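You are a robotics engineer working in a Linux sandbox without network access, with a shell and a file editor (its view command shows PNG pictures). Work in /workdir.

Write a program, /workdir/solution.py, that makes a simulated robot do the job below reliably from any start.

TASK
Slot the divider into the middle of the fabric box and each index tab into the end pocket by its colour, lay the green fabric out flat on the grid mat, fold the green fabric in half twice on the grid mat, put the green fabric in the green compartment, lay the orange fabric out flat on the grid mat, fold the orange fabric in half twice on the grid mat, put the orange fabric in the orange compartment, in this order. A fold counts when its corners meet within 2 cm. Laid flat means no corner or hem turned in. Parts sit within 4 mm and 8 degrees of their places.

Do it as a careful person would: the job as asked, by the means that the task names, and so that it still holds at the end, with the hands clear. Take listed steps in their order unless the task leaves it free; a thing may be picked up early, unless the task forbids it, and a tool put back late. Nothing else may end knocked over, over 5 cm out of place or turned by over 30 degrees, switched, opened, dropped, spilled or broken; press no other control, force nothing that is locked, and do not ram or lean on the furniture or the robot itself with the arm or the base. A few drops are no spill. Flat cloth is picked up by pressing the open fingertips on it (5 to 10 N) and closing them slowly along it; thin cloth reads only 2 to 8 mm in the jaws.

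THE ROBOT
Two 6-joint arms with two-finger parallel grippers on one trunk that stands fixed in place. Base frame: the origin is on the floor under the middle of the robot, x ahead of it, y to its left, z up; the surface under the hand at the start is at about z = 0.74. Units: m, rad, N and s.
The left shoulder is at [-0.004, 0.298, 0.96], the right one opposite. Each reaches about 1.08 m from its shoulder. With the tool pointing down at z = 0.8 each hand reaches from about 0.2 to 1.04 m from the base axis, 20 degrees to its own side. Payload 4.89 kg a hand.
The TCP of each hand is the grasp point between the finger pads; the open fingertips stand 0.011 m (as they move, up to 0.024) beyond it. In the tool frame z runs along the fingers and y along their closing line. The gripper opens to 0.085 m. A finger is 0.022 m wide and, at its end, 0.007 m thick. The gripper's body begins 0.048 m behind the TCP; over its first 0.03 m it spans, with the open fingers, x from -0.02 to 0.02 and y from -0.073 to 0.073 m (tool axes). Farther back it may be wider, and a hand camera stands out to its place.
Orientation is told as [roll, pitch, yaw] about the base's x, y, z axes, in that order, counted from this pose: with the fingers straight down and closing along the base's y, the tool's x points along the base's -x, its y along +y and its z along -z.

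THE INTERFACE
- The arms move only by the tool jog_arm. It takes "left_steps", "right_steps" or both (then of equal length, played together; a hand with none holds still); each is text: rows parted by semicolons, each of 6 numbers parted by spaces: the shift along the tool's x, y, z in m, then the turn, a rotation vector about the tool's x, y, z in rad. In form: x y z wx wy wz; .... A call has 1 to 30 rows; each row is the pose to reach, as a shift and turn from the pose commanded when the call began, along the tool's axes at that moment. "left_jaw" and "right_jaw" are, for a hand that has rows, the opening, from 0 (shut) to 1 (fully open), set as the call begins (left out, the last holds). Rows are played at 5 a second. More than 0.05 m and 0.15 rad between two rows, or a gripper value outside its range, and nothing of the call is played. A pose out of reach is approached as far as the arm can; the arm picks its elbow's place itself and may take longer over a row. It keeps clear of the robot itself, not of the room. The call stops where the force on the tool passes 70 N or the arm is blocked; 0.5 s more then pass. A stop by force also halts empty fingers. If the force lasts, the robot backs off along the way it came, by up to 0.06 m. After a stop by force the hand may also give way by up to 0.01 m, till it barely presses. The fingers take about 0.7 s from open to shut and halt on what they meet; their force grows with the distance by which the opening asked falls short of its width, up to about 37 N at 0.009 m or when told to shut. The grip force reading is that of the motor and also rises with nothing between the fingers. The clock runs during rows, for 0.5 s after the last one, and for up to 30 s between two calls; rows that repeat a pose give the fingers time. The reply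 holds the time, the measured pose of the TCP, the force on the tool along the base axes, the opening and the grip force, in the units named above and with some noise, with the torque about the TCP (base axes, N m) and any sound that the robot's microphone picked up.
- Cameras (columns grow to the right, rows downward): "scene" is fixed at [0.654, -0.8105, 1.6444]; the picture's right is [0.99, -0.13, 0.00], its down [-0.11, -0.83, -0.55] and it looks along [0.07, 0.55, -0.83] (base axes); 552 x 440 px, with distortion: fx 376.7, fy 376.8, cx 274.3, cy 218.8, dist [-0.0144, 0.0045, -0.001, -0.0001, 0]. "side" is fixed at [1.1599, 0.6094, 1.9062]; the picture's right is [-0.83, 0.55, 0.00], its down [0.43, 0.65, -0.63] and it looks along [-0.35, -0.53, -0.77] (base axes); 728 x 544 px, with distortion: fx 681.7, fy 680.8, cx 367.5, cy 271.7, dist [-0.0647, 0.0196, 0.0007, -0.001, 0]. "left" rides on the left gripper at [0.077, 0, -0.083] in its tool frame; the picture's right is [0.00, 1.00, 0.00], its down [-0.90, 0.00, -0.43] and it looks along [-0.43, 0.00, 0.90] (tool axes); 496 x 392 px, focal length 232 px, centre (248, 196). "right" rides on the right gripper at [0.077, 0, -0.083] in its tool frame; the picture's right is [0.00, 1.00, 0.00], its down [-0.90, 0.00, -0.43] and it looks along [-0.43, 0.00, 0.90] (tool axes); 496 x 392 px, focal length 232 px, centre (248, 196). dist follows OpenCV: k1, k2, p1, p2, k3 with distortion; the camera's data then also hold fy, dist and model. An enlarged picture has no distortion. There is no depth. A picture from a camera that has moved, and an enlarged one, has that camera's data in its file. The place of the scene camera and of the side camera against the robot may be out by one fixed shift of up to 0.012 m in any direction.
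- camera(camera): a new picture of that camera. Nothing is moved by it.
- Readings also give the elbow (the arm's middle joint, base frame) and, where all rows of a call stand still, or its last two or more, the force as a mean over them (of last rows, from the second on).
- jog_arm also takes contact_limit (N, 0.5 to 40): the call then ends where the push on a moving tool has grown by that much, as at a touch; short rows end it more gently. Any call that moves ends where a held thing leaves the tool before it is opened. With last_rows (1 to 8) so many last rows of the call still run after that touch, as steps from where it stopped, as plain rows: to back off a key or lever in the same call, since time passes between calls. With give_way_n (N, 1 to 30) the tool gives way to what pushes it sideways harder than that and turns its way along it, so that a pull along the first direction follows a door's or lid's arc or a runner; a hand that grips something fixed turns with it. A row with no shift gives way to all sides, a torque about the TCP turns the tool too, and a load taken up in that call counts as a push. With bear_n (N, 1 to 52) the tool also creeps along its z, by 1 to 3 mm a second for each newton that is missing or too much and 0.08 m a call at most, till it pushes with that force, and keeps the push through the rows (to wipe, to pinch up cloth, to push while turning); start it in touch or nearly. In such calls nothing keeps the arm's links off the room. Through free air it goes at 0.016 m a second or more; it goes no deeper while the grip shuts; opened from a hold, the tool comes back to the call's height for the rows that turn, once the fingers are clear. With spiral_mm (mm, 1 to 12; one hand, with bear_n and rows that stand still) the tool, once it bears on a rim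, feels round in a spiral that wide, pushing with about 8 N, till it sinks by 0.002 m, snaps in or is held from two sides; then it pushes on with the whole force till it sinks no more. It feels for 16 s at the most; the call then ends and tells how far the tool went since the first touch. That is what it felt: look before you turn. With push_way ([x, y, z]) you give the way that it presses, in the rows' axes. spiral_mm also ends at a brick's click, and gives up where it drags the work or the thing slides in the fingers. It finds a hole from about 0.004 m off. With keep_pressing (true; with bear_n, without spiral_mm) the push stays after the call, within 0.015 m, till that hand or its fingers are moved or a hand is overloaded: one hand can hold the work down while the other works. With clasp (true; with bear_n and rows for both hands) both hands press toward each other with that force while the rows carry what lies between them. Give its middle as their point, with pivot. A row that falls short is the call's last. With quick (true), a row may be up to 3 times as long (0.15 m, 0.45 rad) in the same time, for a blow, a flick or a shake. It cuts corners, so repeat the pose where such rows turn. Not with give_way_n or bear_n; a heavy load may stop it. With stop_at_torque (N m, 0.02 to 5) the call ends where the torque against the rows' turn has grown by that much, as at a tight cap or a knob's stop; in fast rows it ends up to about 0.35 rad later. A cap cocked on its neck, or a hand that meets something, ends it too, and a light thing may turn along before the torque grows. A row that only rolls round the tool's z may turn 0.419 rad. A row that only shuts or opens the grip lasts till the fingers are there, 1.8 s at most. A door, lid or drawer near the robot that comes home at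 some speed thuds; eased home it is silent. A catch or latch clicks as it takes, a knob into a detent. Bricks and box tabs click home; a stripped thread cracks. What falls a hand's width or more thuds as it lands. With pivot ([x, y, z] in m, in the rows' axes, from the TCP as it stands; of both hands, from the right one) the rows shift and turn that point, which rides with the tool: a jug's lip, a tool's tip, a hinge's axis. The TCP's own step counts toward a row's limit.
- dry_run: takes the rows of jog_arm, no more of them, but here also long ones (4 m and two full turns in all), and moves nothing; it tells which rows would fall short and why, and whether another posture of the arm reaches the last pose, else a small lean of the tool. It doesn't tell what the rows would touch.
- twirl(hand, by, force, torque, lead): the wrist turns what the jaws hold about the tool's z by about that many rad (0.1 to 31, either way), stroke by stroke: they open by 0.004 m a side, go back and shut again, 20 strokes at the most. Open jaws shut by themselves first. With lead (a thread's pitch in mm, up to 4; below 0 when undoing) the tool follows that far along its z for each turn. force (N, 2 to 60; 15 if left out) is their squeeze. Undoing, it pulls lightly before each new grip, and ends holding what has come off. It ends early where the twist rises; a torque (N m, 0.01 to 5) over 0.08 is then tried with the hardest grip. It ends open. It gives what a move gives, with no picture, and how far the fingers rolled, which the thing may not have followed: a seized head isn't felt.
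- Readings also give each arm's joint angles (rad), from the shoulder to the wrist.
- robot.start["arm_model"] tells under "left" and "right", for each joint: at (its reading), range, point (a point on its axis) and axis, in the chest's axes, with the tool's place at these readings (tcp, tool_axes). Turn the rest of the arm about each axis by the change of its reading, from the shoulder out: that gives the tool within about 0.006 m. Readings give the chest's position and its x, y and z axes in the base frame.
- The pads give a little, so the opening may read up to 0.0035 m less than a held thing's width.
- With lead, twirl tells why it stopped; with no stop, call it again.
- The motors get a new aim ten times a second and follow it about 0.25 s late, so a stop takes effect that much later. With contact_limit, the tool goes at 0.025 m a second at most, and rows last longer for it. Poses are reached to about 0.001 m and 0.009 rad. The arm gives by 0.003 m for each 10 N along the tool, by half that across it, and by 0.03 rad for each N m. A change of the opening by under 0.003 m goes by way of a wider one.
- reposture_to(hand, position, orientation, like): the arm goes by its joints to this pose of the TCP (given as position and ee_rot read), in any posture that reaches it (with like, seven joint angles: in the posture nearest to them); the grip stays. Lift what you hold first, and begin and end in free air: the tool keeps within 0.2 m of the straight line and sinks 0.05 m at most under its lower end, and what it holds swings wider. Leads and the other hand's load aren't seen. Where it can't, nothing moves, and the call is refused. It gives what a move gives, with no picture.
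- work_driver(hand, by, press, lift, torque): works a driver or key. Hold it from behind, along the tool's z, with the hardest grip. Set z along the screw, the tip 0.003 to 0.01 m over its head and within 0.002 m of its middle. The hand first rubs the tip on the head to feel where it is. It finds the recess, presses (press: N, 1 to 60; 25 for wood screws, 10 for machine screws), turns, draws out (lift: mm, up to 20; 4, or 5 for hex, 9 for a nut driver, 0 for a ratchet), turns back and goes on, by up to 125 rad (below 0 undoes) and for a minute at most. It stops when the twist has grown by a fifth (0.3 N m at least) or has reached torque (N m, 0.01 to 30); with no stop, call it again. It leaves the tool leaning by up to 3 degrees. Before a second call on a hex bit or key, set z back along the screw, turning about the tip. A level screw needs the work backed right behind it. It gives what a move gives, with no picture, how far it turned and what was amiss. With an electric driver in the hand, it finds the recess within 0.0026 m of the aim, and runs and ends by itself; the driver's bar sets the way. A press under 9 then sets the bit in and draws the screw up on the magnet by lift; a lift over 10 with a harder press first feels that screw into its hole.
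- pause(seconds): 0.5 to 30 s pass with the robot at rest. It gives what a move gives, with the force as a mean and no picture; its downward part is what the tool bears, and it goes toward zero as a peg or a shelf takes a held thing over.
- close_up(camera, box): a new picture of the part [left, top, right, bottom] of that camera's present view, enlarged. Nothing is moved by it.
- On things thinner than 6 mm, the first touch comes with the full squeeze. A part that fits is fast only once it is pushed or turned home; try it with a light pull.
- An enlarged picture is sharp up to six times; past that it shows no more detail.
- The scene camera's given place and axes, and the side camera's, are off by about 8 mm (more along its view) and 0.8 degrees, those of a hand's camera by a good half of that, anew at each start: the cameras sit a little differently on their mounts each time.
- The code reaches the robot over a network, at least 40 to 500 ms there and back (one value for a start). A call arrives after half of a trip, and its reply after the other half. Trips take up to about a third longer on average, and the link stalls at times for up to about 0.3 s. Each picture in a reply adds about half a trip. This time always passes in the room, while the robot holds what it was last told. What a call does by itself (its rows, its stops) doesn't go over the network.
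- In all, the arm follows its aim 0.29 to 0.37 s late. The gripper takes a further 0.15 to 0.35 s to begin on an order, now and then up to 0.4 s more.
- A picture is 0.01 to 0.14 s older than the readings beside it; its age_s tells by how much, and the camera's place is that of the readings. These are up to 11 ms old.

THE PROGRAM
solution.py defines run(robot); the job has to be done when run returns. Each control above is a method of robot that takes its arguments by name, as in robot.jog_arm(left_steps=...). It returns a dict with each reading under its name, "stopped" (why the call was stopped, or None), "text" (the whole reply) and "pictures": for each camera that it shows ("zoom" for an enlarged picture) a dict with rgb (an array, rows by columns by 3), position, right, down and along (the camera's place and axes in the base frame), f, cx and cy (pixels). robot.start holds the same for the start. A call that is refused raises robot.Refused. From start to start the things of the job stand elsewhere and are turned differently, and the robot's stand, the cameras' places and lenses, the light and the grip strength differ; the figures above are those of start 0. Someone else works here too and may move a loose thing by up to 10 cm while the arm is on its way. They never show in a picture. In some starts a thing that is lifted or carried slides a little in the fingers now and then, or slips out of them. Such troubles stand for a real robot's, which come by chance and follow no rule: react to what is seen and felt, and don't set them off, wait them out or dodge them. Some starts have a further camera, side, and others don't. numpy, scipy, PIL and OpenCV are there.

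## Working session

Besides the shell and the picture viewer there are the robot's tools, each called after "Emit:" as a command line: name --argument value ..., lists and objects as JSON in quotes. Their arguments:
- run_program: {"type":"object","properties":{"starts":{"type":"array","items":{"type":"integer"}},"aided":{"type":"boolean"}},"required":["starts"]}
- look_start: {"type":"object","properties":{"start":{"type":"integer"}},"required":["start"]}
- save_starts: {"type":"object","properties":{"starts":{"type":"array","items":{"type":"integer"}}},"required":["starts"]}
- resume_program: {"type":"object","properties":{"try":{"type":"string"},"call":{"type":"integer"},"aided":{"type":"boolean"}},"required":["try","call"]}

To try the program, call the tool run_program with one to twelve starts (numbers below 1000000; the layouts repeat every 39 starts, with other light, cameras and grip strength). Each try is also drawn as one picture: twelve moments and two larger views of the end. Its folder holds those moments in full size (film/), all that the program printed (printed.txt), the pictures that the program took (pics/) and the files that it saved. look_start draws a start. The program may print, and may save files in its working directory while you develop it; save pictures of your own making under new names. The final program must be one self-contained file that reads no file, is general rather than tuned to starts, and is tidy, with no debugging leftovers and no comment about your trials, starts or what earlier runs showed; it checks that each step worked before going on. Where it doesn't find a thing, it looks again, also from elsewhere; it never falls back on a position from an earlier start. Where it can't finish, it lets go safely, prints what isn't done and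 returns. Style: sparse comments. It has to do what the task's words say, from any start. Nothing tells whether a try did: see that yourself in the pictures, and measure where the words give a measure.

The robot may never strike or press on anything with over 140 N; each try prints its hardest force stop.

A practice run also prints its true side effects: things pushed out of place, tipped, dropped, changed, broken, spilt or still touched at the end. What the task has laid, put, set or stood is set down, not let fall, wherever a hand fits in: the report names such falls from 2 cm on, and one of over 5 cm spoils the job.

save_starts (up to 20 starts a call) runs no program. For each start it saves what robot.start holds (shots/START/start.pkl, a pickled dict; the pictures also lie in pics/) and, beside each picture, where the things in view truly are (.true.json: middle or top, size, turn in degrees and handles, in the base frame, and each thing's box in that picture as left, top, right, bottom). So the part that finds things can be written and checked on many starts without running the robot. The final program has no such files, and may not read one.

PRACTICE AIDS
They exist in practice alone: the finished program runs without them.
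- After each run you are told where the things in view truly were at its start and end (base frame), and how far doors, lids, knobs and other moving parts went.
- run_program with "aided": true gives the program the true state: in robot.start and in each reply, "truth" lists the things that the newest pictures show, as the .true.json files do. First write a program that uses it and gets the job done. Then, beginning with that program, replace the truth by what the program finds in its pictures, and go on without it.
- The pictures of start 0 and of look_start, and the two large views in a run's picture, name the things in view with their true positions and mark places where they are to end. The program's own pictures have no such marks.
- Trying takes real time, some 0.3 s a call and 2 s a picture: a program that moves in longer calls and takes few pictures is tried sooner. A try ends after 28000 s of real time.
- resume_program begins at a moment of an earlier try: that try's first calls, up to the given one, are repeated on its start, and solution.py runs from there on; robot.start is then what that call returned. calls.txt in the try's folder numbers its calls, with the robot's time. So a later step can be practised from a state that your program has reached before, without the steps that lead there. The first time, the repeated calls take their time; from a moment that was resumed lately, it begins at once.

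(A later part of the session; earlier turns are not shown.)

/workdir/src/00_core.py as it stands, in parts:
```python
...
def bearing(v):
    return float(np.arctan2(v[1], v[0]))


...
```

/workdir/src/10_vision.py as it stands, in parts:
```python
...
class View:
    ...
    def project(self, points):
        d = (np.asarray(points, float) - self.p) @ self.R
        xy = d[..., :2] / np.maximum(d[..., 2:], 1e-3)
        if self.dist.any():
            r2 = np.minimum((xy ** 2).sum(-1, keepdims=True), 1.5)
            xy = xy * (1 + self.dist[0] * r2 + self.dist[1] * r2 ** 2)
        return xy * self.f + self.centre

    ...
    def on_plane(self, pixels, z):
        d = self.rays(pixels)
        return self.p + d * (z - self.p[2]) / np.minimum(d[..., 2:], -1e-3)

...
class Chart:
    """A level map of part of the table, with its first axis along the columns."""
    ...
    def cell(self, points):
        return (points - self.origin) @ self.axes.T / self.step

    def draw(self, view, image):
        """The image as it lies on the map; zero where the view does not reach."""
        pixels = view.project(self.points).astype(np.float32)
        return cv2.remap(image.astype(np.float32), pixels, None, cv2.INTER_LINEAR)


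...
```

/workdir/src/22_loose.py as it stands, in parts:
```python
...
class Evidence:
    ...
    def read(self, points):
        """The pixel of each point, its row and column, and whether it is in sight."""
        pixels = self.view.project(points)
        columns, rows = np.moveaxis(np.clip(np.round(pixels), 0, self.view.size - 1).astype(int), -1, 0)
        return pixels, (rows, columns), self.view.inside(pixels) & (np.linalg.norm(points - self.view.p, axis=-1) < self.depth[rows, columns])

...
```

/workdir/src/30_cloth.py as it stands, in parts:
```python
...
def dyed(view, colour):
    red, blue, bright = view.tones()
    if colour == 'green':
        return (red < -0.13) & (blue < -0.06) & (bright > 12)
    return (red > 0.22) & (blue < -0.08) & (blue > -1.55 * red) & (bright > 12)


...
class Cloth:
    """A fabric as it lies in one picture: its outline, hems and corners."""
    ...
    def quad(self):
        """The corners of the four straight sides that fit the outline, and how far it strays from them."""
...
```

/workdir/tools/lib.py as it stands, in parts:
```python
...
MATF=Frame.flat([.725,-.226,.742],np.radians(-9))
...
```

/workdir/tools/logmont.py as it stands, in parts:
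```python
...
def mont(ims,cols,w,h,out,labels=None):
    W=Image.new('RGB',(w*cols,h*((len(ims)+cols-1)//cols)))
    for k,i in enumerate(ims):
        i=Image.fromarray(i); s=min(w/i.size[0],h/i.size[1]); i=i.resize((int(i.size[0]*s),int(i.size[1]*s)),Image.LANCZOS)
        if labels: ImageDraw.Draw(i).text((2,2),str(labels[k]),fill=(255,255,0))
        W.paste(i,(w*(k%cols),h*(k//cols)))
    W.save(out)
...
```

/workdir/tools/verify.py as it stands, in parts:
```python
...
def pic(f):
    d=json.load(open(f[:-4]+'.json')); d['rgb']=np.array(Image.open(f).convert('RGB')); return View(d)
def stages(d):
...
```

```bash
cd /workdir && cat src/30_cloth.py; cat src/dev.py src/dev2.py mk.sh; ls *.sh
```

```text
# ---------------------------------------------------------------- seeing the fabrics

SIDE = 0.245
DEPTH = 0.032
MARGIN = 0.02
EDGE = 0.011
Faults = collections.namedtuple('Faults', 'short long ragged ear curl peak')
Rectangle = collections.namedtuple('Rectangle', 'length width short long ragged')
SMOOTH = Faults(0.015, 0.018, 0.011, 0.0062, 0.010, 0.012)
FLAT = Faults(0.02, 0.018, 0.012, 0.0076, 0.011, 0.013)


def dyed(view, colour):
    red, blue, bright = view.tones()
    if colour == 'green':
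        return (red < -0.13) & (blue < -0.06) & (bright > 12)
    return (red > 0.22) & (blue < -0.08) & (blue > -1.55 * red) & (bright > 12)


def cloth_mask(view, colour, near, allowed=True):
    """The fabric's pixels: its dyed squares or stripes, and the pale threads among them."""
    mm = view.scale(near) / 1000
    core = morph(dyed(view, colour) & allowed, cv2.MORPH_OPEN, 0.6 * mm)
    fringe = morph(core, cv2.MORPH_DILATE, 5.5 * mm)
    bluish = view.tones()[1] > 0.11
    around = [cv2.GaussianBlur((m & ~fringe).astype(np.float32), (0, 0), 4 * mm) for m in (bluish, ~bluish)]
    mask = morph(core, cv2.MORPH_CLOSE, 6 * mm) | (fringe & (around[0] > 4 * around[1]))
    return morph(mask & ~bluish, cv2.MORPH_CLOSE, 1.2 * mm)


def fit_line(points):
    """A point on the line through most of the points, and its direction in their order."""
    x, y, px, py = cv2.fitLine(points[:, :2].astype(np.float32) * 1000, cv2.DIST_HUBER, 1.0, 0.01, 0.01).ravel()
    along = np.array([x, y, 0.0])
    return np.array([px / 1000, py / 1000, points[0, 2]]), along * np.sign(along @ (points[-1] - points[0]))


def crossing(first, second):
    (p, a), (q, b) = first, second
    return p + a * np.cross(q - p, b)[2] / np.cross(a, b)[2]


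class Corner:
    """Where two hems meet, or would meet if the tip were not turned in."""

    def __init__(self, tip, inward, index, missing=0.0, merit=0.0):
        self.tip, self.inward, self.index, self.missing, self.merit = tip, inward, index, missing, merit

    def side(self, sense):
        """The direction of the hem that leaves the corner in this sense round the outline."""
        return turn(-sense * np.pi / 4 * UP) @ self.inward


Spot = collections.namedtuple('Spot', 'point closing bulk index merit corner')
Flaw = collections.namedtuple('Flaw', 'size foot outward astride rim gap')


class Cloth:
    """A fabric as it lies in one picture: its outline, hems and corners."""

    def __init__(self, view, colour, near, half=0.27, free=None):
        self.chart = chart = Chart(near, (half, half), 0.001)
        mask = chart.draw(view, cloth_mask(view, colour, near)) > 0.5
        patches = blobs(mask if free is None else mask & free(chart.points), 400)
        if not patches:
            raise Trouble('the %s fabric is not in view' % colour)
        self.mask = ndimage.binary_fill_holes(patches[0])
        self.area = self.mask.sum() * chart.step ** 2
        self.middle = chart.points[self.mask].mean(0)
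        edge = outline(self.mask)[::-1]
        run = np.r_[0, np.cumsum(np.linalg.norm(np.diff(edge, axis=0), axis=1))]
        edge = np.column_stack([np.interp(np.arange(run[-1]), run, c) for c in edge.T])
        self.edge = chart.place(ndimage.gaussian_filter1d(edge, 1.0, axis=0, mode='wrap'))
        self.seen = view.inside(view.project(self.edge), 3) & (np.abs(self.edge - near).max(1) < half - 0.004)
        self.read_weave(view)
        self.corners = self.find_corners()

    def read_weave(self, view):
        """Marks the stretches of the outline that run with the pattern, as hems do and most folds do not."""
        ink = self.chart.draw(view, np.log(view.rgb[..., 2] + 4.0))
        self.ink = ink = cv2.GaussianBlur(ink, (0, 0), 1.0) - cv2.GaussianBlur(ink, (0, 0), 6.0)
        slope = (cv2.Sobel(ink, -1, 1, 0) + 1j * cv2.Sobel(ink, -1, 0, 1)) * morph(self.mask, cv2.MORPH_ERODE, 3)
        weave = np.abs(slope) ** 2 * np.exp(4j * np.angle(slope))
        cells = self.chart.cell(self.edge)
        local = sum(k * sample(cv2.GaussianBlur(part, (0, 0), 6), cells) for k, part in ((1, weave.real), (1j, weave.imag)))
        along = np.roll(self.edge, -7, 0) - np.roll(self.edge, 7, 0)
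        slant = np.abs(wrap(np.arctan2(along[:, 1], along[:, 0]) - np.angle(local) / 4, np.pi / 2))
        self.hem = (slant < 0.25) & self.seen

    def evenness(self, tip, first, second):
        """How much of the pattern inside a corner is explained by threads along its two hems."""
        steps = np.arange(0.0, 0.032, 0.001)
        patch = sample(self.ink, self.chart.cell(tip + steps[:, None, None] * first + steps[:, None] * second))
        return float((patch.mean(0).var() + patch.mean(1).var()) / (patch.var() + 1e-6))

    def stretch(self, first, last):
        return np.arange(first, last) % len(self.edge)

    def find_corners(self):
        along = np.roll(self.edge, -8, 0) - np.roll(self.edge, 8, 0)
        before, after = np.roll(along, 22, 0), np.roll(along, -22, 0)
        bend = np.arctan2(np.cross(before, after)[:, 2], (before * after).sum(1))
        found = []
        for i in np.flatnonzero((bend > 0.7) & self.seen)[::3]:
            for gap, length in ((4, 24), (6, 44), (16, 40), (28, 40)):
                sides = self.stretch(i - gap - length, i - gap), self.stretch(i + gap, i + gap + length)
                hem = min(self.hem[side].mean() for side in sides)
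                if hem < 0.6:
                    continue
                lines = [fit_line(self.edge[side]) for side in sides]
                if np.cross(lines[0][1], lines[1][1])[2] < 0.92:
                    continue
                tip, inward = crossing(*lines), unit(lines[1][1] - lines[0][1])
                ragged = max(np.abs(np.cross(self.edge[side] - p, a)[:, 2]).mean() for side, (p, a) in zip(sides, lines))
                missing = max(((self.edge[self.stretch(i - gap, i + gap)] - tip) @ inward).min(), 0.0)
                even = self.evenness(tip + inward * (0.01 + missing), -lines[0][1], lines[1][1])
                merit = hem * np.sqrt(even) * min(1.0, 0.6 + length / 100) - 150 * ragged - 10 * missing
                found.append(Corner(tip, inward, i, missing, merit))
        corners = []
        for corner in sorted(found, key=lambda c: -c.merit):
            if corner.merit > 0.1 and all(norm(corner.tip - c.tip) > 0.04 for c in corners):
                corners.append(corner)
        return corners

    def spot(self, index):
        """A point of the outline, with the directions along it and into the cloth."""
        point, along = fit_line(self.edge[self.stretch(index - 14, index + 15)])
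        return point, along, np.cross(UP, along)

    def add_relief(self, views, mat):
        """Measures how high the fabric stands over the mat."""
        low, high = self.edge.min(0), self.edge.max(0)
        self.map = Chart(at_height((low + high) / 2, mat.p[2]), (high - low)[:2] / 2 + 0.03, 0.0012)
        height, cost = relief(views, self.map, np.arange(-0.006, 0.0301, 0.0012))
        cloth = sample(morph(self.mask, cv2.MORPH_DILATE, 12), self.chart.cell(self.map.points), 0)
        bare = ~cloth & (np.abs(mat.local(self.map.points)[..., :2]) < MAT / 2 - 0.008).all(-1) & (np.abs(height) < 0.004)
        terms = (self.map.points - self.middle) * [1, 1, 0] + UP
        if bare.sum() > 2000:
            known = terms[bare][::20]
            plane = least_squares(lambda x: np.r_[known @ x - height[bare][::20], 0.3 * x[:2]], np.zeros(3), loss='cauchy', f_scale=0.0004).x
            height -= terms @ plane
        self.height = np.where(cost < 0.3, height, 0.03)

    def under(self, point, closing):
        """The share of the fingertips that would be on the cloth at a pinch, and how high the cloth is there."""
        patch = point + np.linspace(-0.024, 0.024, 13)[:, None, None] * closing + np.linspace(-0.012, 0.012, 7)[:, None] * np.cross(UP, closing)
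        on = sample(self.mask, self.chart.cell(patch), 0)
        heights = sample(self.height, self.map.cell(patch))[on]
        return min(on[:2].mean(), on[-2:].mean()), np.median(heights) if on.any() else 0.0

    def spots(self):
        """Places to pinch; the best take a single layer at a true corner, the next best at a hem or a pointed tip."""
        found = []
        for corner, sense in itertools.product(self.corners, (1, -1)):
            point = corner.tip + corner.side(sense) * (MARGIN + 1.4 * corner.missing) + corner.side(-sense) * DEPTH
            found.append((0.7, Spot(point, corner.side(-sense), corner.inward, corner.index, 0.5 + 0.5 * corner.merit, True)))
        sharpness = np.linalg.norm(np.roll(self.edge, 35, 0) + np.roll(self.edge, -35, 0) - 2 * self.edge, axis=1) / 0.07
        for i in np.flatnonzero((sharpness > 0.72) & (sharpness == ndimage.maximum_filter1d(sharpness, 60, mode='wrap')) & self.seen):
            inward = unit(self.edge[self.stretch(i - 35, i + 36)].mean(0) - self.edge[i])
            if sample(self.mask, self.chart.cell(self.edge[i] + 0.02 * inward[None]), 0)[0]:
                found.append((0.2, Spot(self.edge[i] + 0.028 * inward, inward, inward, i, 0.7, True)))
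                found.append((0.0, Spot(self.edge[i] + 0.018 * inward, np.cross(UP, inward), inward, i, 0.65, True)))
        for i in range(0, len(self.edge), 12):
            point, along, inward = self.spot(i)
            near = self.stretch(i - 20, i + 21)
            straight = np.abs((self.edge[near] - point) @ inward).max() < 0.004
            merit = 0.25 + 0.35 * self.hem[near].mean() * straight
            if self.seen[near].all():
                found.append((0.7, Spot(point + DEPTH * inward, inward, inward, i, merit, False)))
                if straight:
                    found.append((0.7, Spot(point + EDGE * inward, along, inward, i, merit - 0.1, False)))
        spots = []
        for least, spot in found:
            cover, height = self.under(spot.point, spot.closing)
            if cover >= least:
                spots.append(spot._replace(merit=spot.merit * np.interp(height, [0.003, 0.005, 0.009, 0.02], [1, 0.85, 0.55, 0.25])))
        return spots

    def share_hem(self, first, second):
        """Whether one straight hem runs between two spots."""
        count = len(self.edge)
        start, end = min((first.index, second.index), (second.index, first.index), key=lambda ends: (ends[1] - ends[0]) % count)
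        length = (end - start) % count
        return 60 < length < 1100 * norm(self.edge[end] - self.edge[start]) and self.hem[self.stretch(start, start + length)].mean() > 0.55

    def quad(self):
        """The corners of the four straight sides that fit the outline, and how far it strays from them."""
        points = cv2.boxPoints(cv2.minAreaRect(self.edge[:, :2].astype(np.float32)))
        points = np.column_stack([points, np.full(4, self.edge[0, 2])])
        lines = []
        for a, b in zip(points, np.roll(points, -1, 0)):
            off = np.abs(np.cross(self.edge - a, unit(b - a))[:, 2])
            share = (self.edge - a) @ (b - a) / norm(b - a) ** 2
            side = self.edge[(off < 0.035) & (np.abs(share - 0.5) < 0.4)]
            lines.append(fit_line(side if len(side) > 20 else np.array([a, b])))
        points = np.array([crossing(a, b) for a, b in zip(lines, lines[1:] + lines[:1])])
        stray = np.min([np.abs(np.cross(self.edge - p, along)[:, 2]) for p, along in lines], axis=0).max()
        return points, max(stray, np.linalg.norm(self.edge[:, None] - points, axis=2).min(0).max() - 0.003)

    def peak(self):
        """How high the cloth stands at the most, specks aside."""
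        inside = sample(morph(self.mask, cv2.MORPH_ERODE, 4), self.chart.cell(self.map.points), 0)
        return np.percentile(self.height[inside], 99.5)

    def tip(self, corner):
        """How much of a corner is missing, going by the hems next to it, and how high it stands."""
        gaps = np.linalg.norm(self.edge - corner, axis=1)
        i = int(gaps.argmin())
        lines = [fit_line(self.edge[self.stretch(i + a, i + b)]) for a, b in ((-55, -16), (16, 55))]
        ear = np.linalg.norm(self.edge[self.stretch(i - 16, i + 17)] - crossing(*lines), axis=1).min()
        inside = sample(morph(self.mask, cv2.MORPH_ERODE, 2), self.chart.cell(self.map.points), 0)
        heights = self.height[inside & (np.linalg.norm(self.map.points - self.edge[i], axis=2) < 0.025)]
        return np.clip(ear, gaps[i] - 0.008, gaps[i] + 0.009), np.percentile(heights, 90) if len(heights) else 0.0

    def flaws(self):
        """Ridges and turned-in places near the rim, worst first, each with its inner foot and the way out."""
        corners, found = self.quad()[0], []
        depths, middle = np.arange(0.0, 0.13, 0.002), corners.mean(0)
        for a, b in zip(corners, np.roll(corners, -1, 0)):
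            along, out = unit(b - a), np.cross(unit(b - a), UP)
            stations = [(a + along * s, out * np.sign(out @ (a - middle))) for s in np.linspace(0.02, norm(b - a) - 0.02, 7)]
            for k, (point, outward) in enumerate([(a, unit(a - middle))] + stations):
                strip = point - depths[:, None, None] * outward + np.linspace(-0.008, 0.008, 5)[:, None] * np.cross(UP, outward)
                on = sample(self.mask, self.chart.cell(strip), 0)
                heights = (sample(self.height, self.map.cell(strip)) * on).mean(1)
                gap = int(on[:, 2].argmax())
                top = int(heights[:38].argmax())
                first = min(max(top + 4, 2 * gap + 2), 45)
                rough = np.array([heights[i:i + 8].max() for i in range(first, 52)])
                foot = first + int((np.maximum(rough, 0.004) + 0.0001 * np.arange(len(rough))).argmin())
                size = (heights[top] - 1.5 * max(rough[foot - first] - 0.003, 0)) * (1.0 if k in (1, 7) else 0.8)
                missing = depths[gap] if k else self.tip(a)[0]
                size += (0.7 if k else 2.0) * max(missing - 0.004, 0)
                rims = [i for i in range(gap + 1, top - 5) if heights[i:i + 4].max() < 0.0045 and on[i:i + 4].all() and foot - i < 28 and heights[top] > 0.006]
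                if on[foot:foot + 8].all():
                    found.append(Flaw(size, point - depths[foot] * outward, outward, depths[foot - rims[-1] - 4] if rims else 0.0, point, missing))
        return sorted(found, key=lambda flaw: -flaw.size)

    def is_square(self):
        short, long, stray = self.misfit(SIDE, SIDE)
        return self.area > 0.046 and short < 0.065 and long < 0.03 and stray < 0.05

    def misfit(self, length, width):
        """How much the shortest side lacks and the longest has in excess, against a rectangle, and how ragged they are."""
        points, stray = self.quad()
        sides = np.linalg.norm(points - np.roll(points, 1, 0), axis=1)
        excess = sides - np.tile([length, width] if sides[::2].sum() > sides[1::2].sum() else [width, length], 2)
        return -excess.min(), excess.max(), stray

    def faults(self):
        return Faults(*self.misfit(SIDE, SIDE), *np.max([self.tip(corner) for corner in self.quad()[0]], axis=0), self.peak())

    def roughness(self, limits=SMOOTH):
        """By how much the outline and the relief exceed those of a flat square."""
        return np.maximum(np.subtract(self.faults(), limits), 0).sum()

    def is_flat(self, limits):
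        return self.seen.all() and self.is_square() and self.roughness(limits) == 0

    def fits(self, shape):
        return self.seen.all() and np.less(self.misfit(*shape[:2]), shape[2:]).all()


class Contents:
    """A fabric in a compartment of its own colour, told from the floor by its pale threads."""

    def __init__(self, view, colour, floor):
        chart = Chart(floor.p + 0.008 * UP, (0.082, 0.086), 0.001, bearing(floor.R[:, 0]))
        red, blue, _ = view.tones()
        dye = chart.draw(view, -red if colour == 'green' else red)
        pale = (np.abs(dye) < 0.2) & (chart.draw(view, np.abs(blue)) < 0.19) & (cv2.morphologyEx(dye, cv2.MORPH_BLACKHAT, disc(5)) > 0.1)
        patches = blobs(morph(np.pad(morph(pale, cv2.MORPH_OPEN, 1), 20), cv2.MORPH_CLOSE, 10)[20:-20, 20:-20], 1500)
        self.middle, self.sides, self.fill = None, np.zeros(2), 0.0
        if patches:
            hull = cv2.convexHull(outline(patches[0]).astype(np.float32))
            self.middle = chart.points[patches[0]].mean(0)
            self.sides = np.sort(cv2.minAreaRect(hull)[1]) * chart.step
            self.fill = cv2.contourArea(hull) * chart.step ** 2 / self.sides.prod()

    def is_neat(self):
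        return self.sides[0] > 0.088 and 0.108 < self.sides[1] < 0.14 and self.fill > 0.87

import os, pickle, time, sys, traceback
START=int(os.getcwd().split('start')[-1].split('_')[0]) if 'start' in os.getcwd() else 0
np.set_printoptions(precision=4,suppress=True,linewidth=200)
LOG=[]; T0=time.time(); BODY=[]
def note(*a):
    with open('notes.txt','a') as f: print('[%d %.0f #%d]'%(BODY[0].robot._n if BODY else 0,BODY[0].now['time'] if BODY else 0,len(LOG)),*a,file=f)
_init=Body.__init__
TRUTH=[None]
class Spy:
    def __init__(s,r): s.r=r
    def __getattr__(s,k):
        f=getattr(s.r,k)
        if k not in('camera','close_up'): return f
        def g(**a):
            x=f(**a); TRUTH[0]=x.get('truth'); return x
        return g
def init(s,r): _init(s,Spy(r)); BODY[:]=[s]
Body.__init__=init
_look=Eyes.look
def look(self,camera,points=None,margin=0.02,tag=''):
    v=_look(self,camera,points,margin); d=dict(v.__dict__); d['known']={}; d['rgb']=cv2.imencode('.jpg',v.rgb,[cv2.IMWRITE_JPEG_QUALITY,92])[1]; f=sys._getframe(1)
    if f.f_code.co_name=='look_down': tag='slant' if np.any(f.f_locals['slant']) else 'survey'
    while f.f_code.co_name in('view_of','<listcomp>','look_down'): f=f.f_back
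    LOG.append(dict(truth=TRUTH[0],tag=tag or f.f_code.co_name,cam=camera,view=d,colour=getattr(f.f_locals.get('self'),'colour',None),name=f.f_locals.get('name'),read={k:x for k,x in self.body.now.items() if k not in('pictures','text')}))
    v.index=len(LOG)-1
    return v
Eyes.look=look
_fit=fit
def fit(views,shape,frame,spread,reaches,others=()):
    r=_fit(views,shape,frame,spread,reaches,others); nm=lambda s:([k for k in PARTS if PARTS[k] is s]+['box']*(s is BOX)+[s.bounds])[0]
    if views and hasattr(views[-1],'index'): LOG[views[-1].index].setdefault('fits',[]).append(dict(views=[(v.index,v.p,v.R) for v in views],shape=nm(shape),guess=frame.pose,spread=spread,reaches=reaches,others=[(nm(s),f.pose) for s,f in others],got=r[0].pose,share=r[1]))
    return r
def savelog(): pickle.dump(LOG,open('log.pkl','wb'))
def thing(tr,name):
    for t in tr or []:
        if t['name']==name: return t
def mark(x,key='grips'):
    for e in LOG[::-1]:
        if e['tag']=='survey': e[key]=x; break
_play=Body.play
def play(self,paths,jaws=None,**o):
    r=_play(self,paths,jaws,**o)
    for h,pa in paths.items():
        p,R=self.pose(h); dp=norm(p-pa[-1][0]); dr=norm(rotvec(R.T@pa[-1][1]))
        if 'contact_limit' not in o and (r or ((dp>0.008 or dr>0.04) and 'bear_n' not in o)): note('OFF',h,'%.4f %.3f'%(dp,dr),r)
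    return r
Body.play=play

CAP=[1e9]
class TimeUp(Exception): pass
def gaps(colour,folds):
    t=thing(TRUTH[0],colour+' fabric')
    if not t or 'corners' not in t: return None
    c=np.array(t['corners']); D=np.linalg.norm(c[:,None]-c,axis=2)*1000
    if folds==0: return np.array([D[i,(i+1)%4] for i in range(4)]+[D[0,2],D[1,3],(t['top_z']-.74)*1000]).round()
    if folds==1: return np.array(min([D[0,1],D[2,3]],[D[1,2],D[3,0]],key=sum)).round()
    return np.array([D.max(),D[0,1],D[2,3],D[1,2],D[3,0]]).round()
def report(f,c,folds):
    g=None
    if folds==3:
        t=thing(TRUTH[0],f.colour+' fabric'); LOG[-1]['floor']=f.floor().pose
        note('STOWED',f.colour,g,t and ((f.floor().local(t['centre'])*1000).round(),(f.floor().local(t['corners']).mean(0)*1000).round(),t['top_z']),(c.sides*1000).round(),'%.2f'%c.fill,c.is_neat())
    elif folds is not None: note('FOLD%d'%folds,f.colour,(np.r_[c.misfit(*FOLDED[folds][:2]),c.peak()]*1000).round(),c.fits(FOLDED[folds]),(f.mat.local(c.quad()[0])[:,:2]*1000).round().astype(int).tolist())
    else: note('cloth %.4f'%c.area,*(((np.array(c.faults())*1000).round(),'FLAT'*bool(f.is_flat(c))) if c.area>.045 else ()))
    mark(folds,'folds')
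    if f.body.now['time']>CAP[0]+200*(folds is not None or bool(f.is_flat(c))) and folds!=3: raise TimeUp()
def truly(f,name,frame):
    t=thing(TRUTH[0],NAMES[name])
    return t and ('err',(1000*(frame.place(PARTS[name].middle)-t['centre'])).round(),t['tilt'])
def park_pose(b,h):
    base=b.arms[h].base
    return np.array([0.50,0.12 if h=='left' else -0.50,1.05]),TOOL_DOWN
def setup(robot):
    b=Body(robot); BODY.append(b); e=Eyes(b)
    mat=spot_mat(list(e.first.values()))
    shots=[]
    for h in HANDS:
        other=HANDS[h=='left']; out=b.arms[h].outward(mat.p); side=np.cross(UP,out)
        plan=[(35,0,0,.40),(38,-22,-75,.33),(25,15,70,.36),(55,0,0,.34)] if h=='left' else [(5,0,0,.42),(15,60,-80,.33),(25,0,150,.34),(15,-70,80,.36)]
        for k,(tilt,az,roll,dist) in enumerate(plan):
            d=-UP*np.cos(np.radians(tilt))+turn(UP*np.radians(az))@out*np.sin(np.radians(tilt))
            p,R=e.aimed(h,mat.p,d,dist,turn(UP*np.radians(roll))@side)
            if b.arms[h].solve(p,R) is None: note('unreachable',h,k); continue
            b.sweep({h:[(p,R)],other:[park_pose(b,other)]} if k==0 else {h:[(p,R)]}); b.wait(0.5)
            v=e.look(h,tag='cal')
            if k==0:
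                mat=spot_mat([v]) or mat; v.white=e.white[h]=table_white(v,mat)
            shots.append((h,v))
    t=time.process_time()
    mat,seats=calibrate(shots,mat); e.seats=seats
    note('mat',mat.p,np.degrees(bearing(mat.R[:,0])),seats,time.process_time()-t)
    for c in e.fixed: e.white[c]=table_white(e.first[c],mat)
    return b,e,mat
def peek(b,e,h,point,d,dist,size,tag,closing=None):
    if closing is None: closing=np.cross(UP,b.arms[h].outward(point))
    for c in (closing,-closing):
        p,R=e.aimed(h,point,d,dist,c)
        if b.arms[h].solve(p,R) is not None: break
    else: note('peek unreachable',tag); return
    b.move(h,p,R,jaw=0.085)
    return e.look(h,[point],size,tag=tag)
def quad(C):
    box=cv2.boxPoints(cv2.minAreaRect(C[:,:2].astype(np.float32)))
    return np.c_[box,np.full(4,C[0,2])]
_play=Body.play
def play(self,paths,jaws=None,**o):
    r=_play(self,paths,jaws,**o)
    for h,pa in paths.items():
        p,R=self.pose(h); dp=norm(p-pa[-1][0]); dr=norm(rotvec(R.T@pa[-1][1]))
        if 'contact_limit' not in o and (r or ((dp>0.008 or dr>0.04) and 'bear_n' not in o)): note('OFF',h,'%.4f %.3f'%(dp,dr),r)
    return r
Body.play=play
def quick_setup(robot):
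    b=Body(robot); BODY.append(b); e=Eyes(b); mat=Frame.flat([.725,-.226,.74],np.radians(-9))
    for c in e.fixed: e.white[c]=table_white(e.first[c],mat)
    shots=[]; h='right'; out=b.arms[h].outward(mat.p); side=np.cross(UP,out)
    for k,(tilt,az,roll,dist) in enumerate([(5,0,0,.42),(15,60,-80,.33),(15,-70,80,.36)]):
        d=-UP*np.cos(np.radians(tilt))+turn(UP*np.radians(az))@out*np.sin(np.radians(tilt))
        p,R=e.aimed(h,mat.p,d,dist,turn(UP*np.radians(roll))@side)
        b.sweep({h:[(p,R)],'left':[park_pose(b,'left')]})
        v=e.look(h,tag='cal')
        if k==0: v.white=e.white[h]=table_white(v,mat)
        v.white=e.white[h]; shots.append((h,v))
    mat,seats=calibrate(shots,mat); e.seats.update(seats); mat.p[2]=0.74
    return b,e,mat
def mark(x,key='grips'):
    for e in LOG[::-1]:
        if e['tag']=='survey': e[key]=x; break
cat src/[0-9]*.py src/dev.py body.py > solution.py
python3 -m py_compile solution.py
mk.sh
```

```bash
cd /workdir && cat > tools/v2.py <<'EOF'
__name__='x'
exec(open('/workdir/tools/verify.py').read())
run=sys.argv[1]; which=int(sys.argv[2])
ims,labels=[],[]
for d in sorted(glob.glob(f'/workdir/runs/{run}_*')):
    sv,after=stages(d)[which]
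    col=('green','orange')[which]
    for t in sv[-7:]:
        v=pic(t[0]); 
        try: c=Cloth(v,col,v.on_plane(v.size/2.,.744))
        except Exception as e: continue
        if not .02<c.area<.036: continue
        q=c.quad()[0]; a=max((q[1]-q[0],q[2]-q[1]),key=norm); a=a*np.sign(a@(MATF.R[:,0]-MATF.R[:,1]))
        ch=Chart(q.mean(0),(.14,.075),.0005,bearing(a))
        im=cv2.remap(v.rgb,v.project(ch.points).astype(np.float32),None,cv2.INTER_CUBIC)[::-1].copy()
        cv2.line(im,(8,im.shape[0]-8),(48,im.shape[0]-8),(255,0,0),3)
        ims.append(im); labels.append(d[-3:]+' '+os.path.basename(t[0])[:-9])
mont(ims,4,480,258,'/workdir/view/a.png',labels)
EOF
python tools/v2.py 033 0
```

```text
(no output)
```

View /workdir/view/a.png

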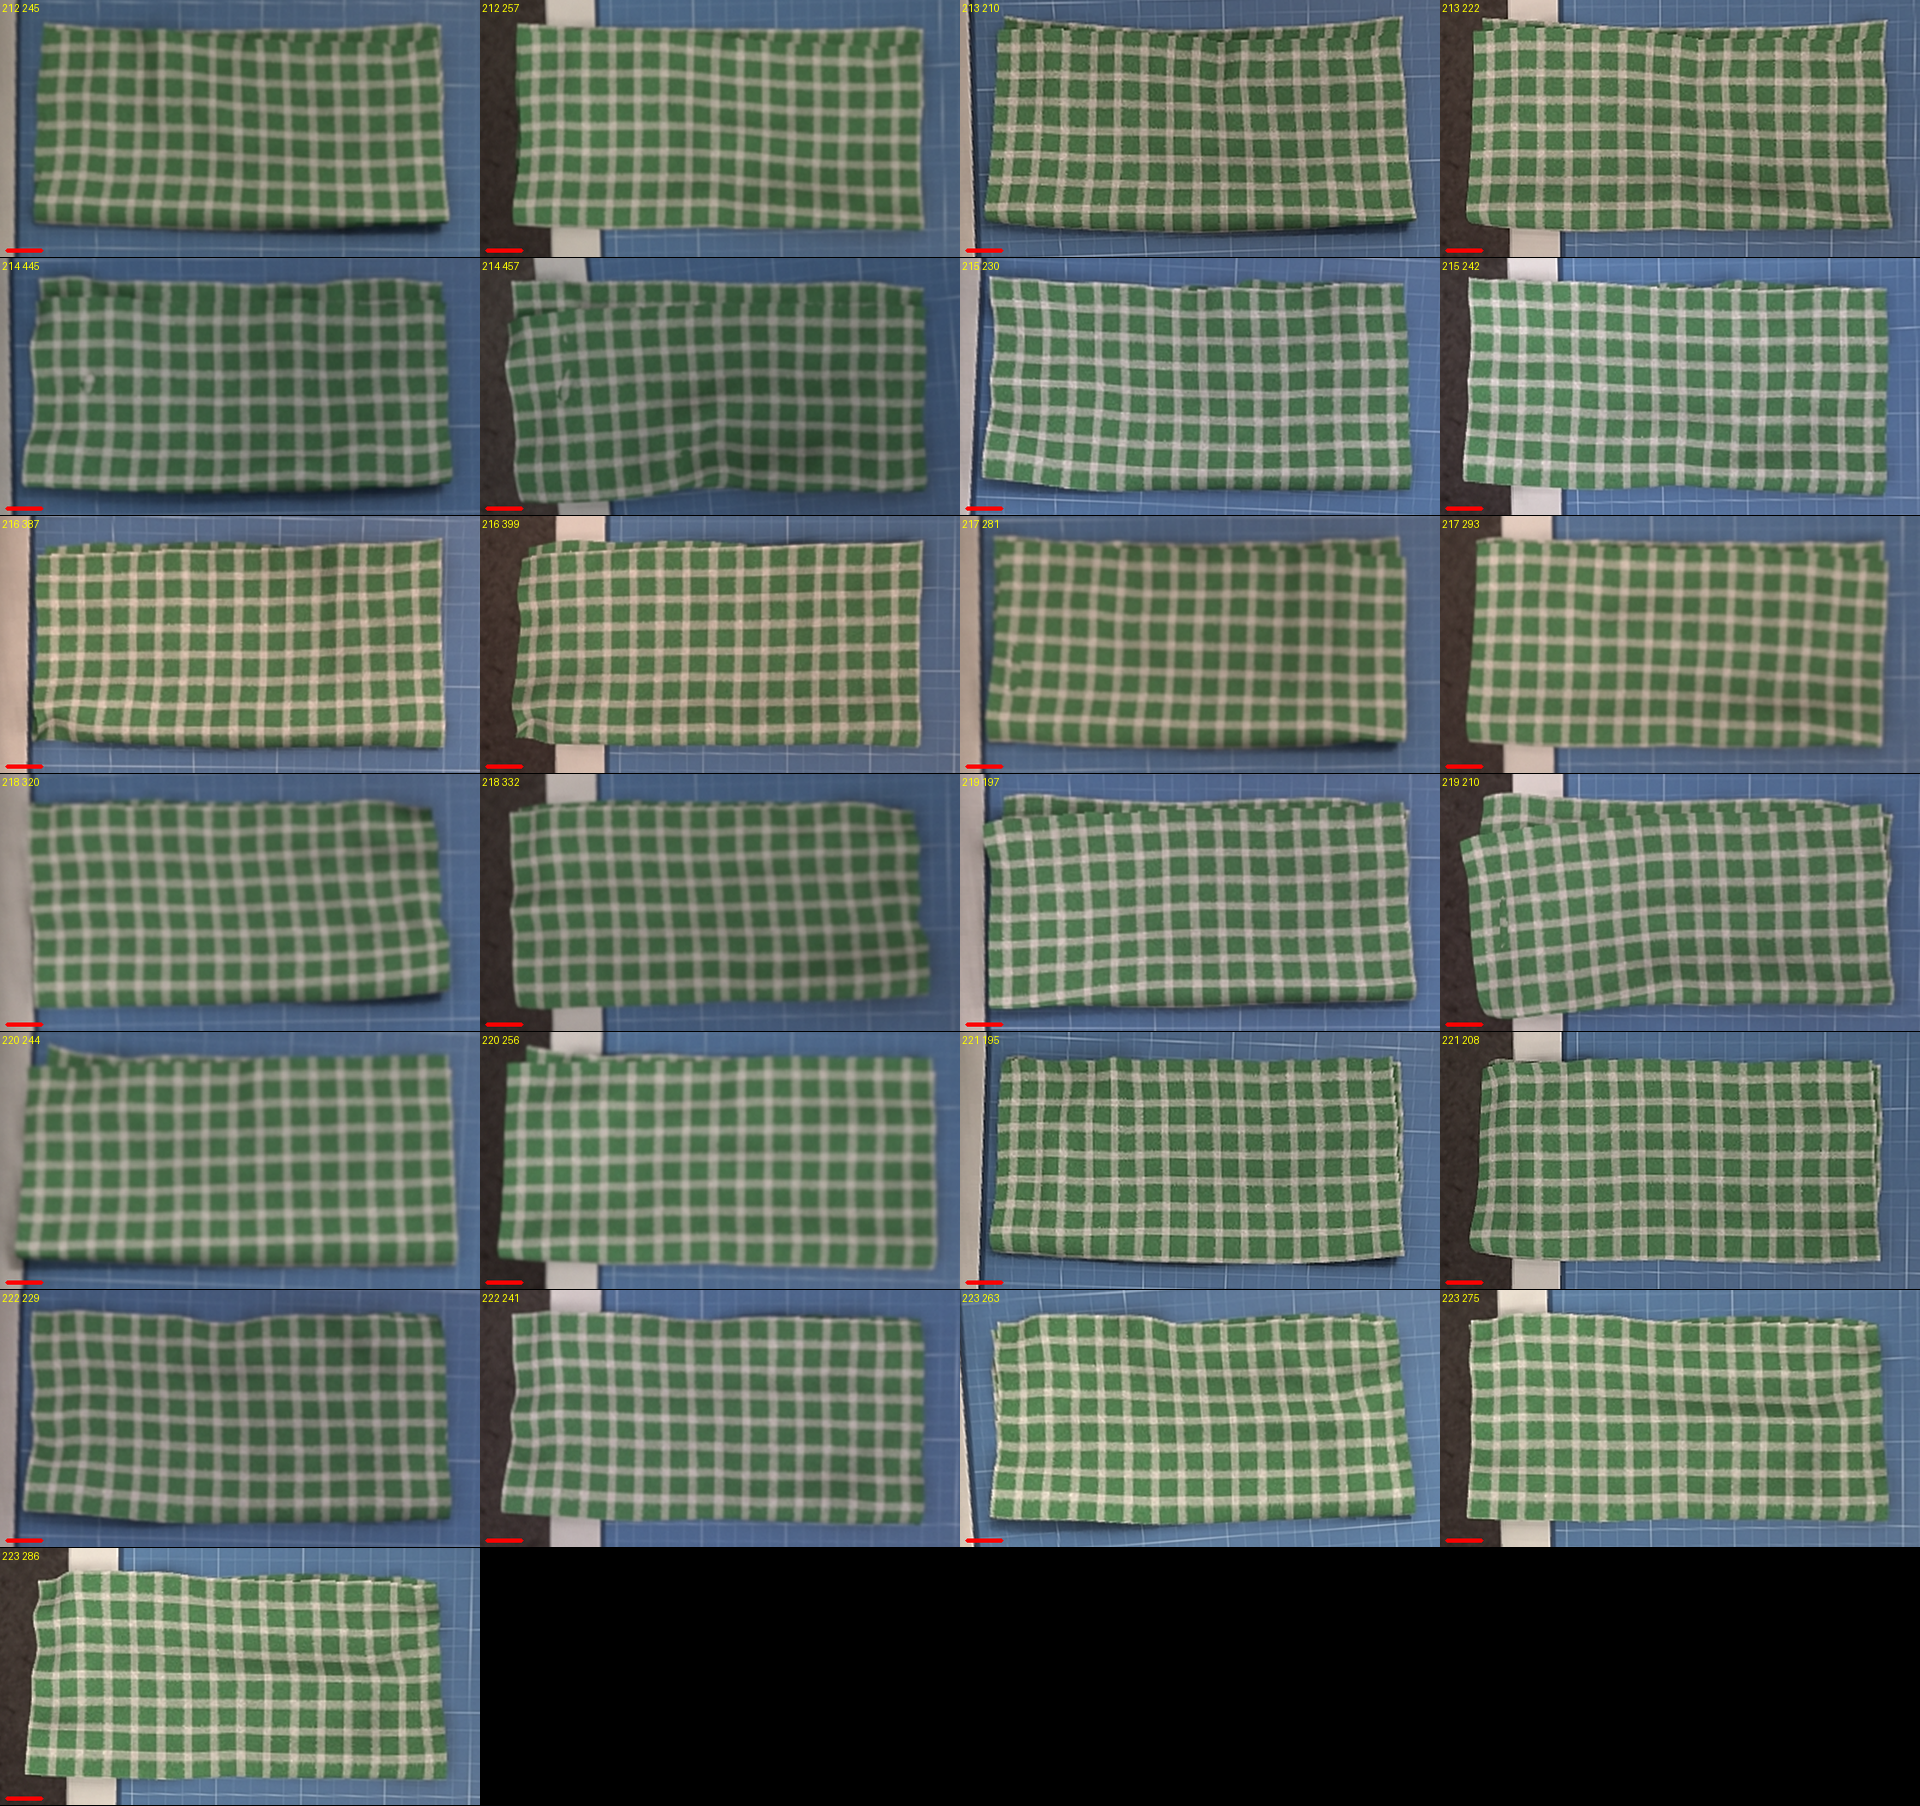

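```bash
cd /workdir && sed -i 's/for t in sv\[-7:\]/for t in sv[-int((sys.argv+[7])[3]):]/; s/if not .02<c.area<.036: continue/if not .02<c.area<.036 or max(c.misfit(SIDE,.118))>.04: continue/' tools/v2.py && sed -i "s/labels.append(d\[-3:\]+' '+os.path.basename(t\[0\])\[:-9\])/labels.append(d[-3:]+' '+os.path.basename(t[0])[:-9]+' '+str((np.array(c.misfit(SIDE,.118))*1000).round()))/" tools/v2.py && python tools/v2.py 033 1 40
```

```text
(no output)
```

View /workdir/view/a.png

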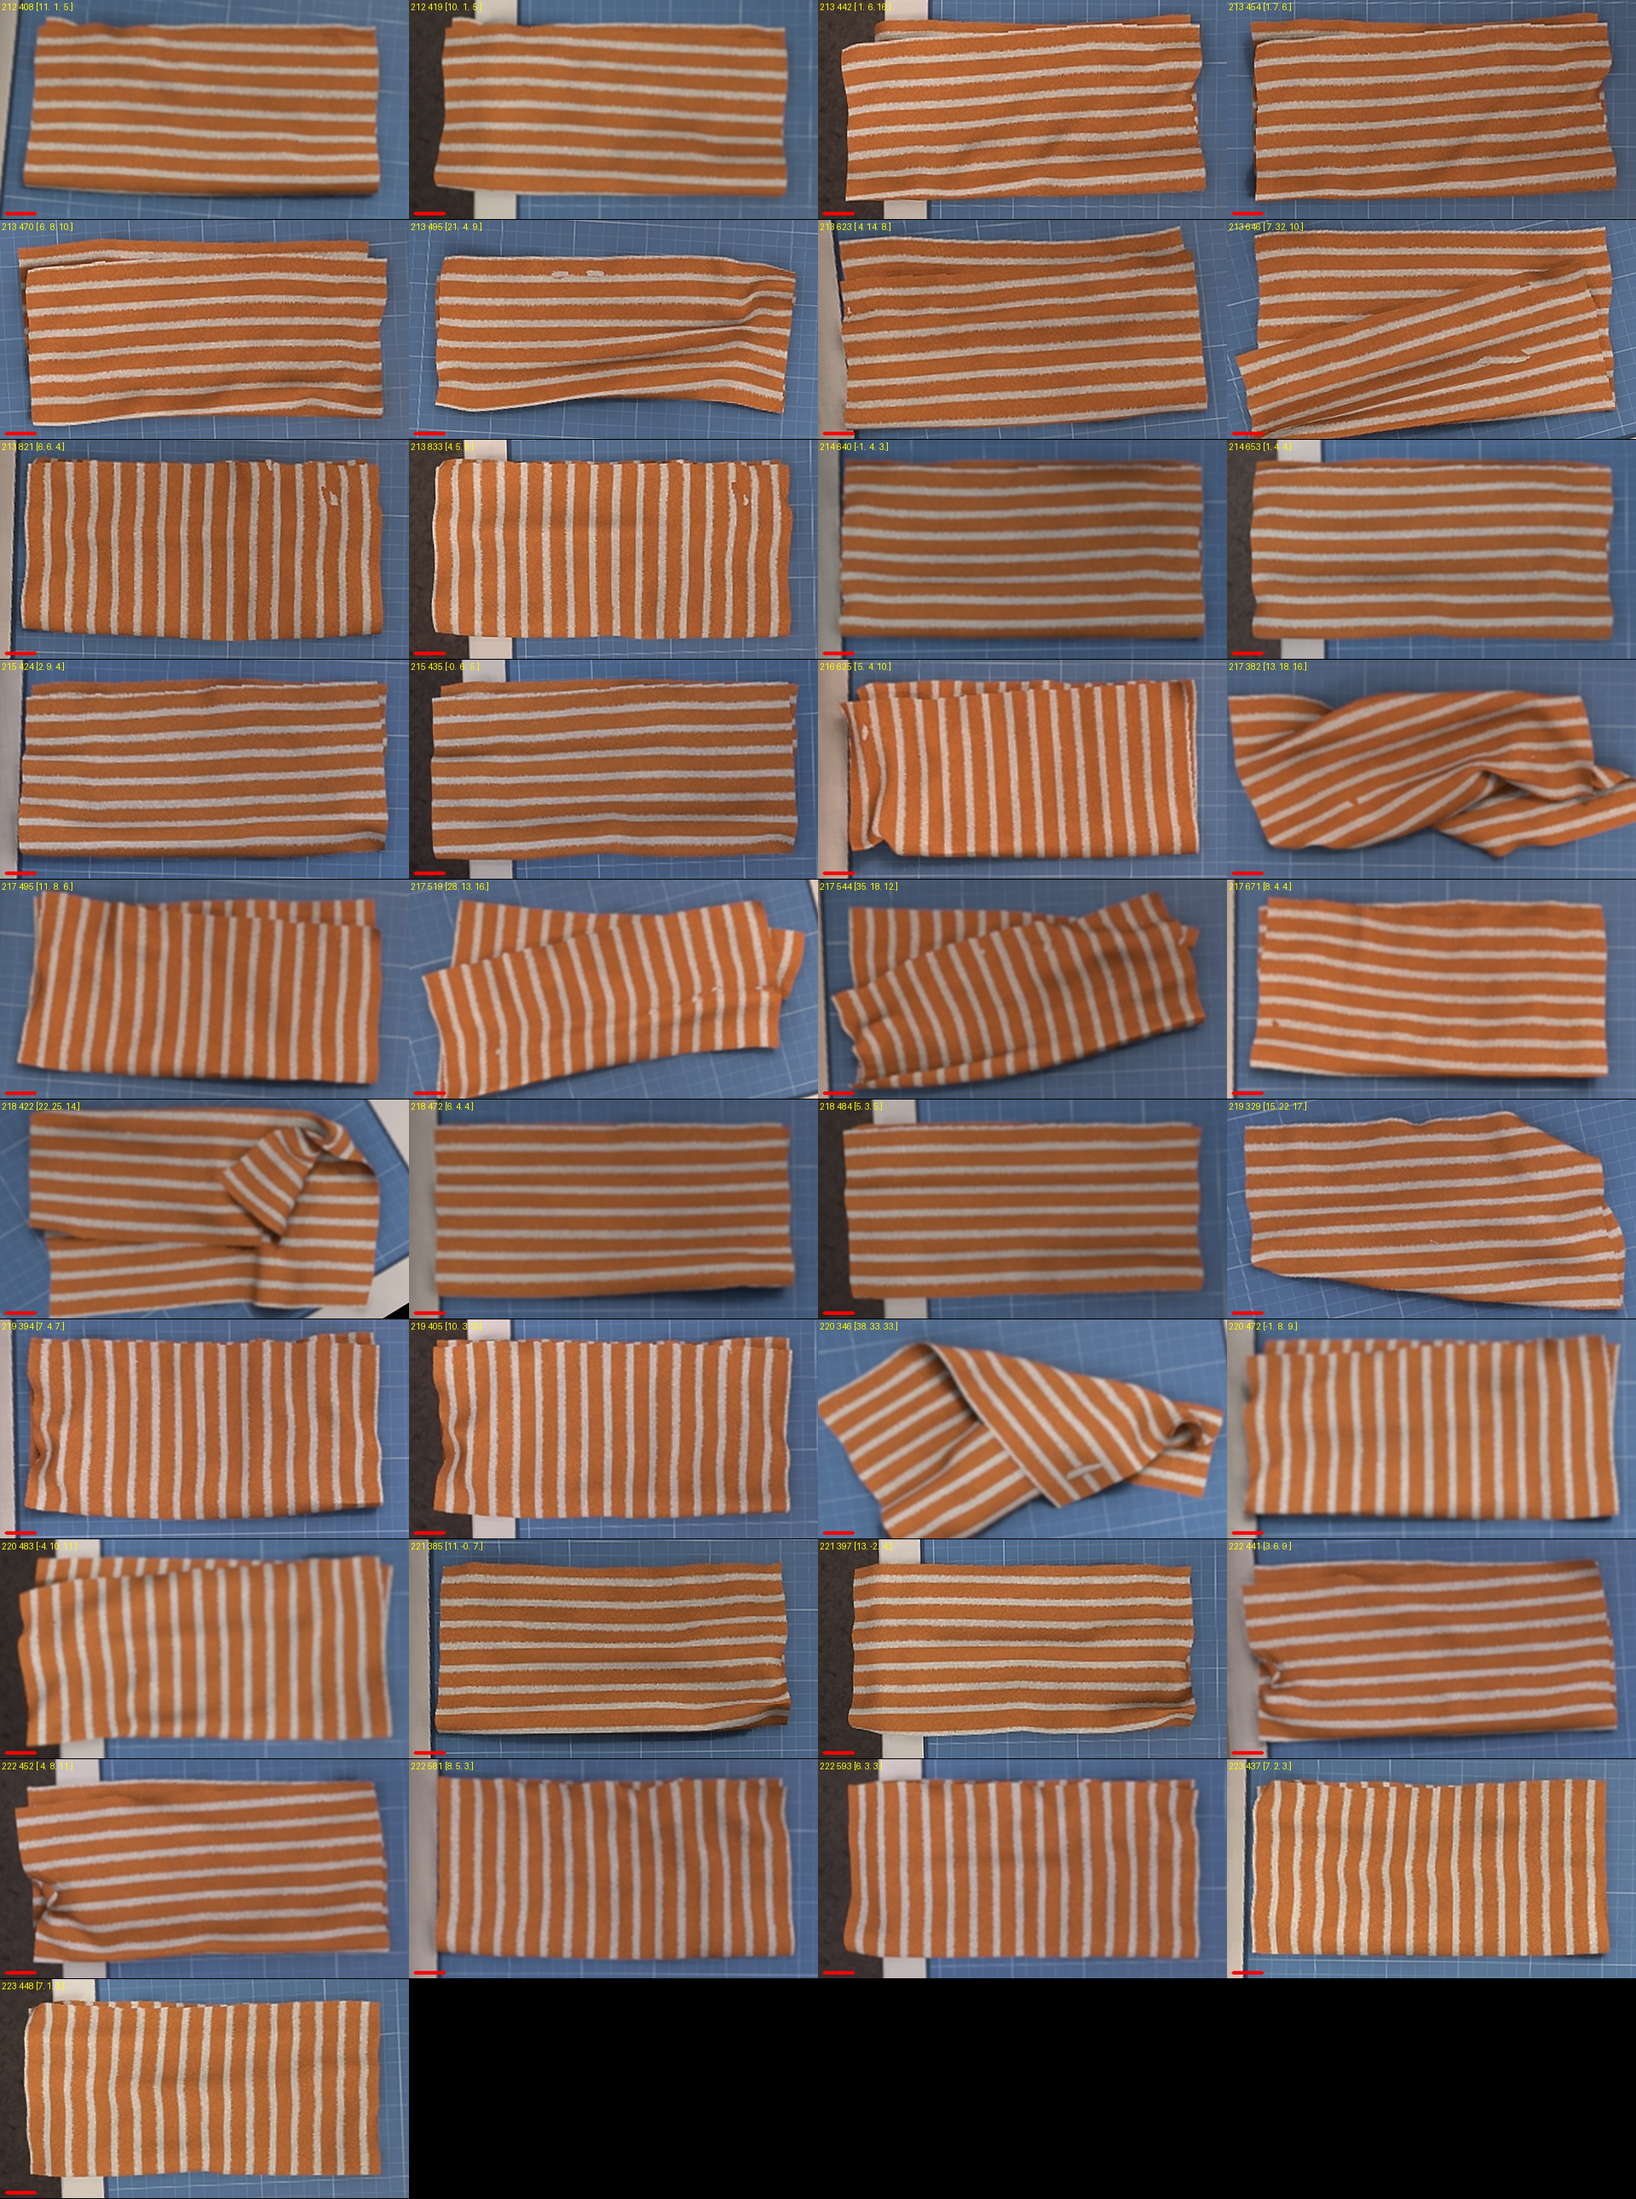

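```bash
cd /workdir && cat > tools/v3.py <<'EOF'
__name__='x'
exec(open('/workdir/tools/verify.py').read())
ims,labels=[],[]
for arg in sys.argv[2:]:
    s,n=arg.split(':'); d=f'/workdir/runs/{sys.argv[1]}_start{s}'
    sv=sum([a for a,_ in stages(d)],[]); k=[i for i,t in enumerate(sv) if os.path.basename(t[0]).startswith(n+'_')][0]
    for t in sv[k-2:k+1]:
        v=pic(t[0]); c=pic(sv[k][0]); c=c.on_plane(c.size/2.,.743)
        ch=Chart(c,(.15,.15),.0006,np.radians(-9))
        if t is sv[k-2]: ch=Chart(v.on_plane(v.size/2.,.743)+[.02,0,0],(.15,.15),.0006,np.radians(-9))
        im=cv2.remap(v.rgb,v.project(ch.points).astype(np.float32),None,cv2.INTER_CUBIC)
        col=max(('green','orange'),key=lambda x:ch.draw(v,dyed(v,x)).sum())
        if t is sv[k-1]: edge=Cloth(v,col,c).edge
        if t is sv[k]:
            for p in ch.cell(edge)[::2]: cv2.circle(im,tuple(int(round(x)) for x in p),0,(255,255,0),-1)
        im=im[::-1].copy(); cv2.line(im,(8,im.shape[0]-8),(41,im.shape[0]-8),(255,0,0),3)
        ims.append(im); labels.append(s+' '+os.path.basename(t[0])[:-9])
mont(ims,6,330,330,'/workdir/view/a.png',labels)
EOF
python tools/v3.py 033 214:445 219:197 213:623 216:625 220:472 222:441 215:424 220:244 218:472 221:195
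```

```text
(no output)
```

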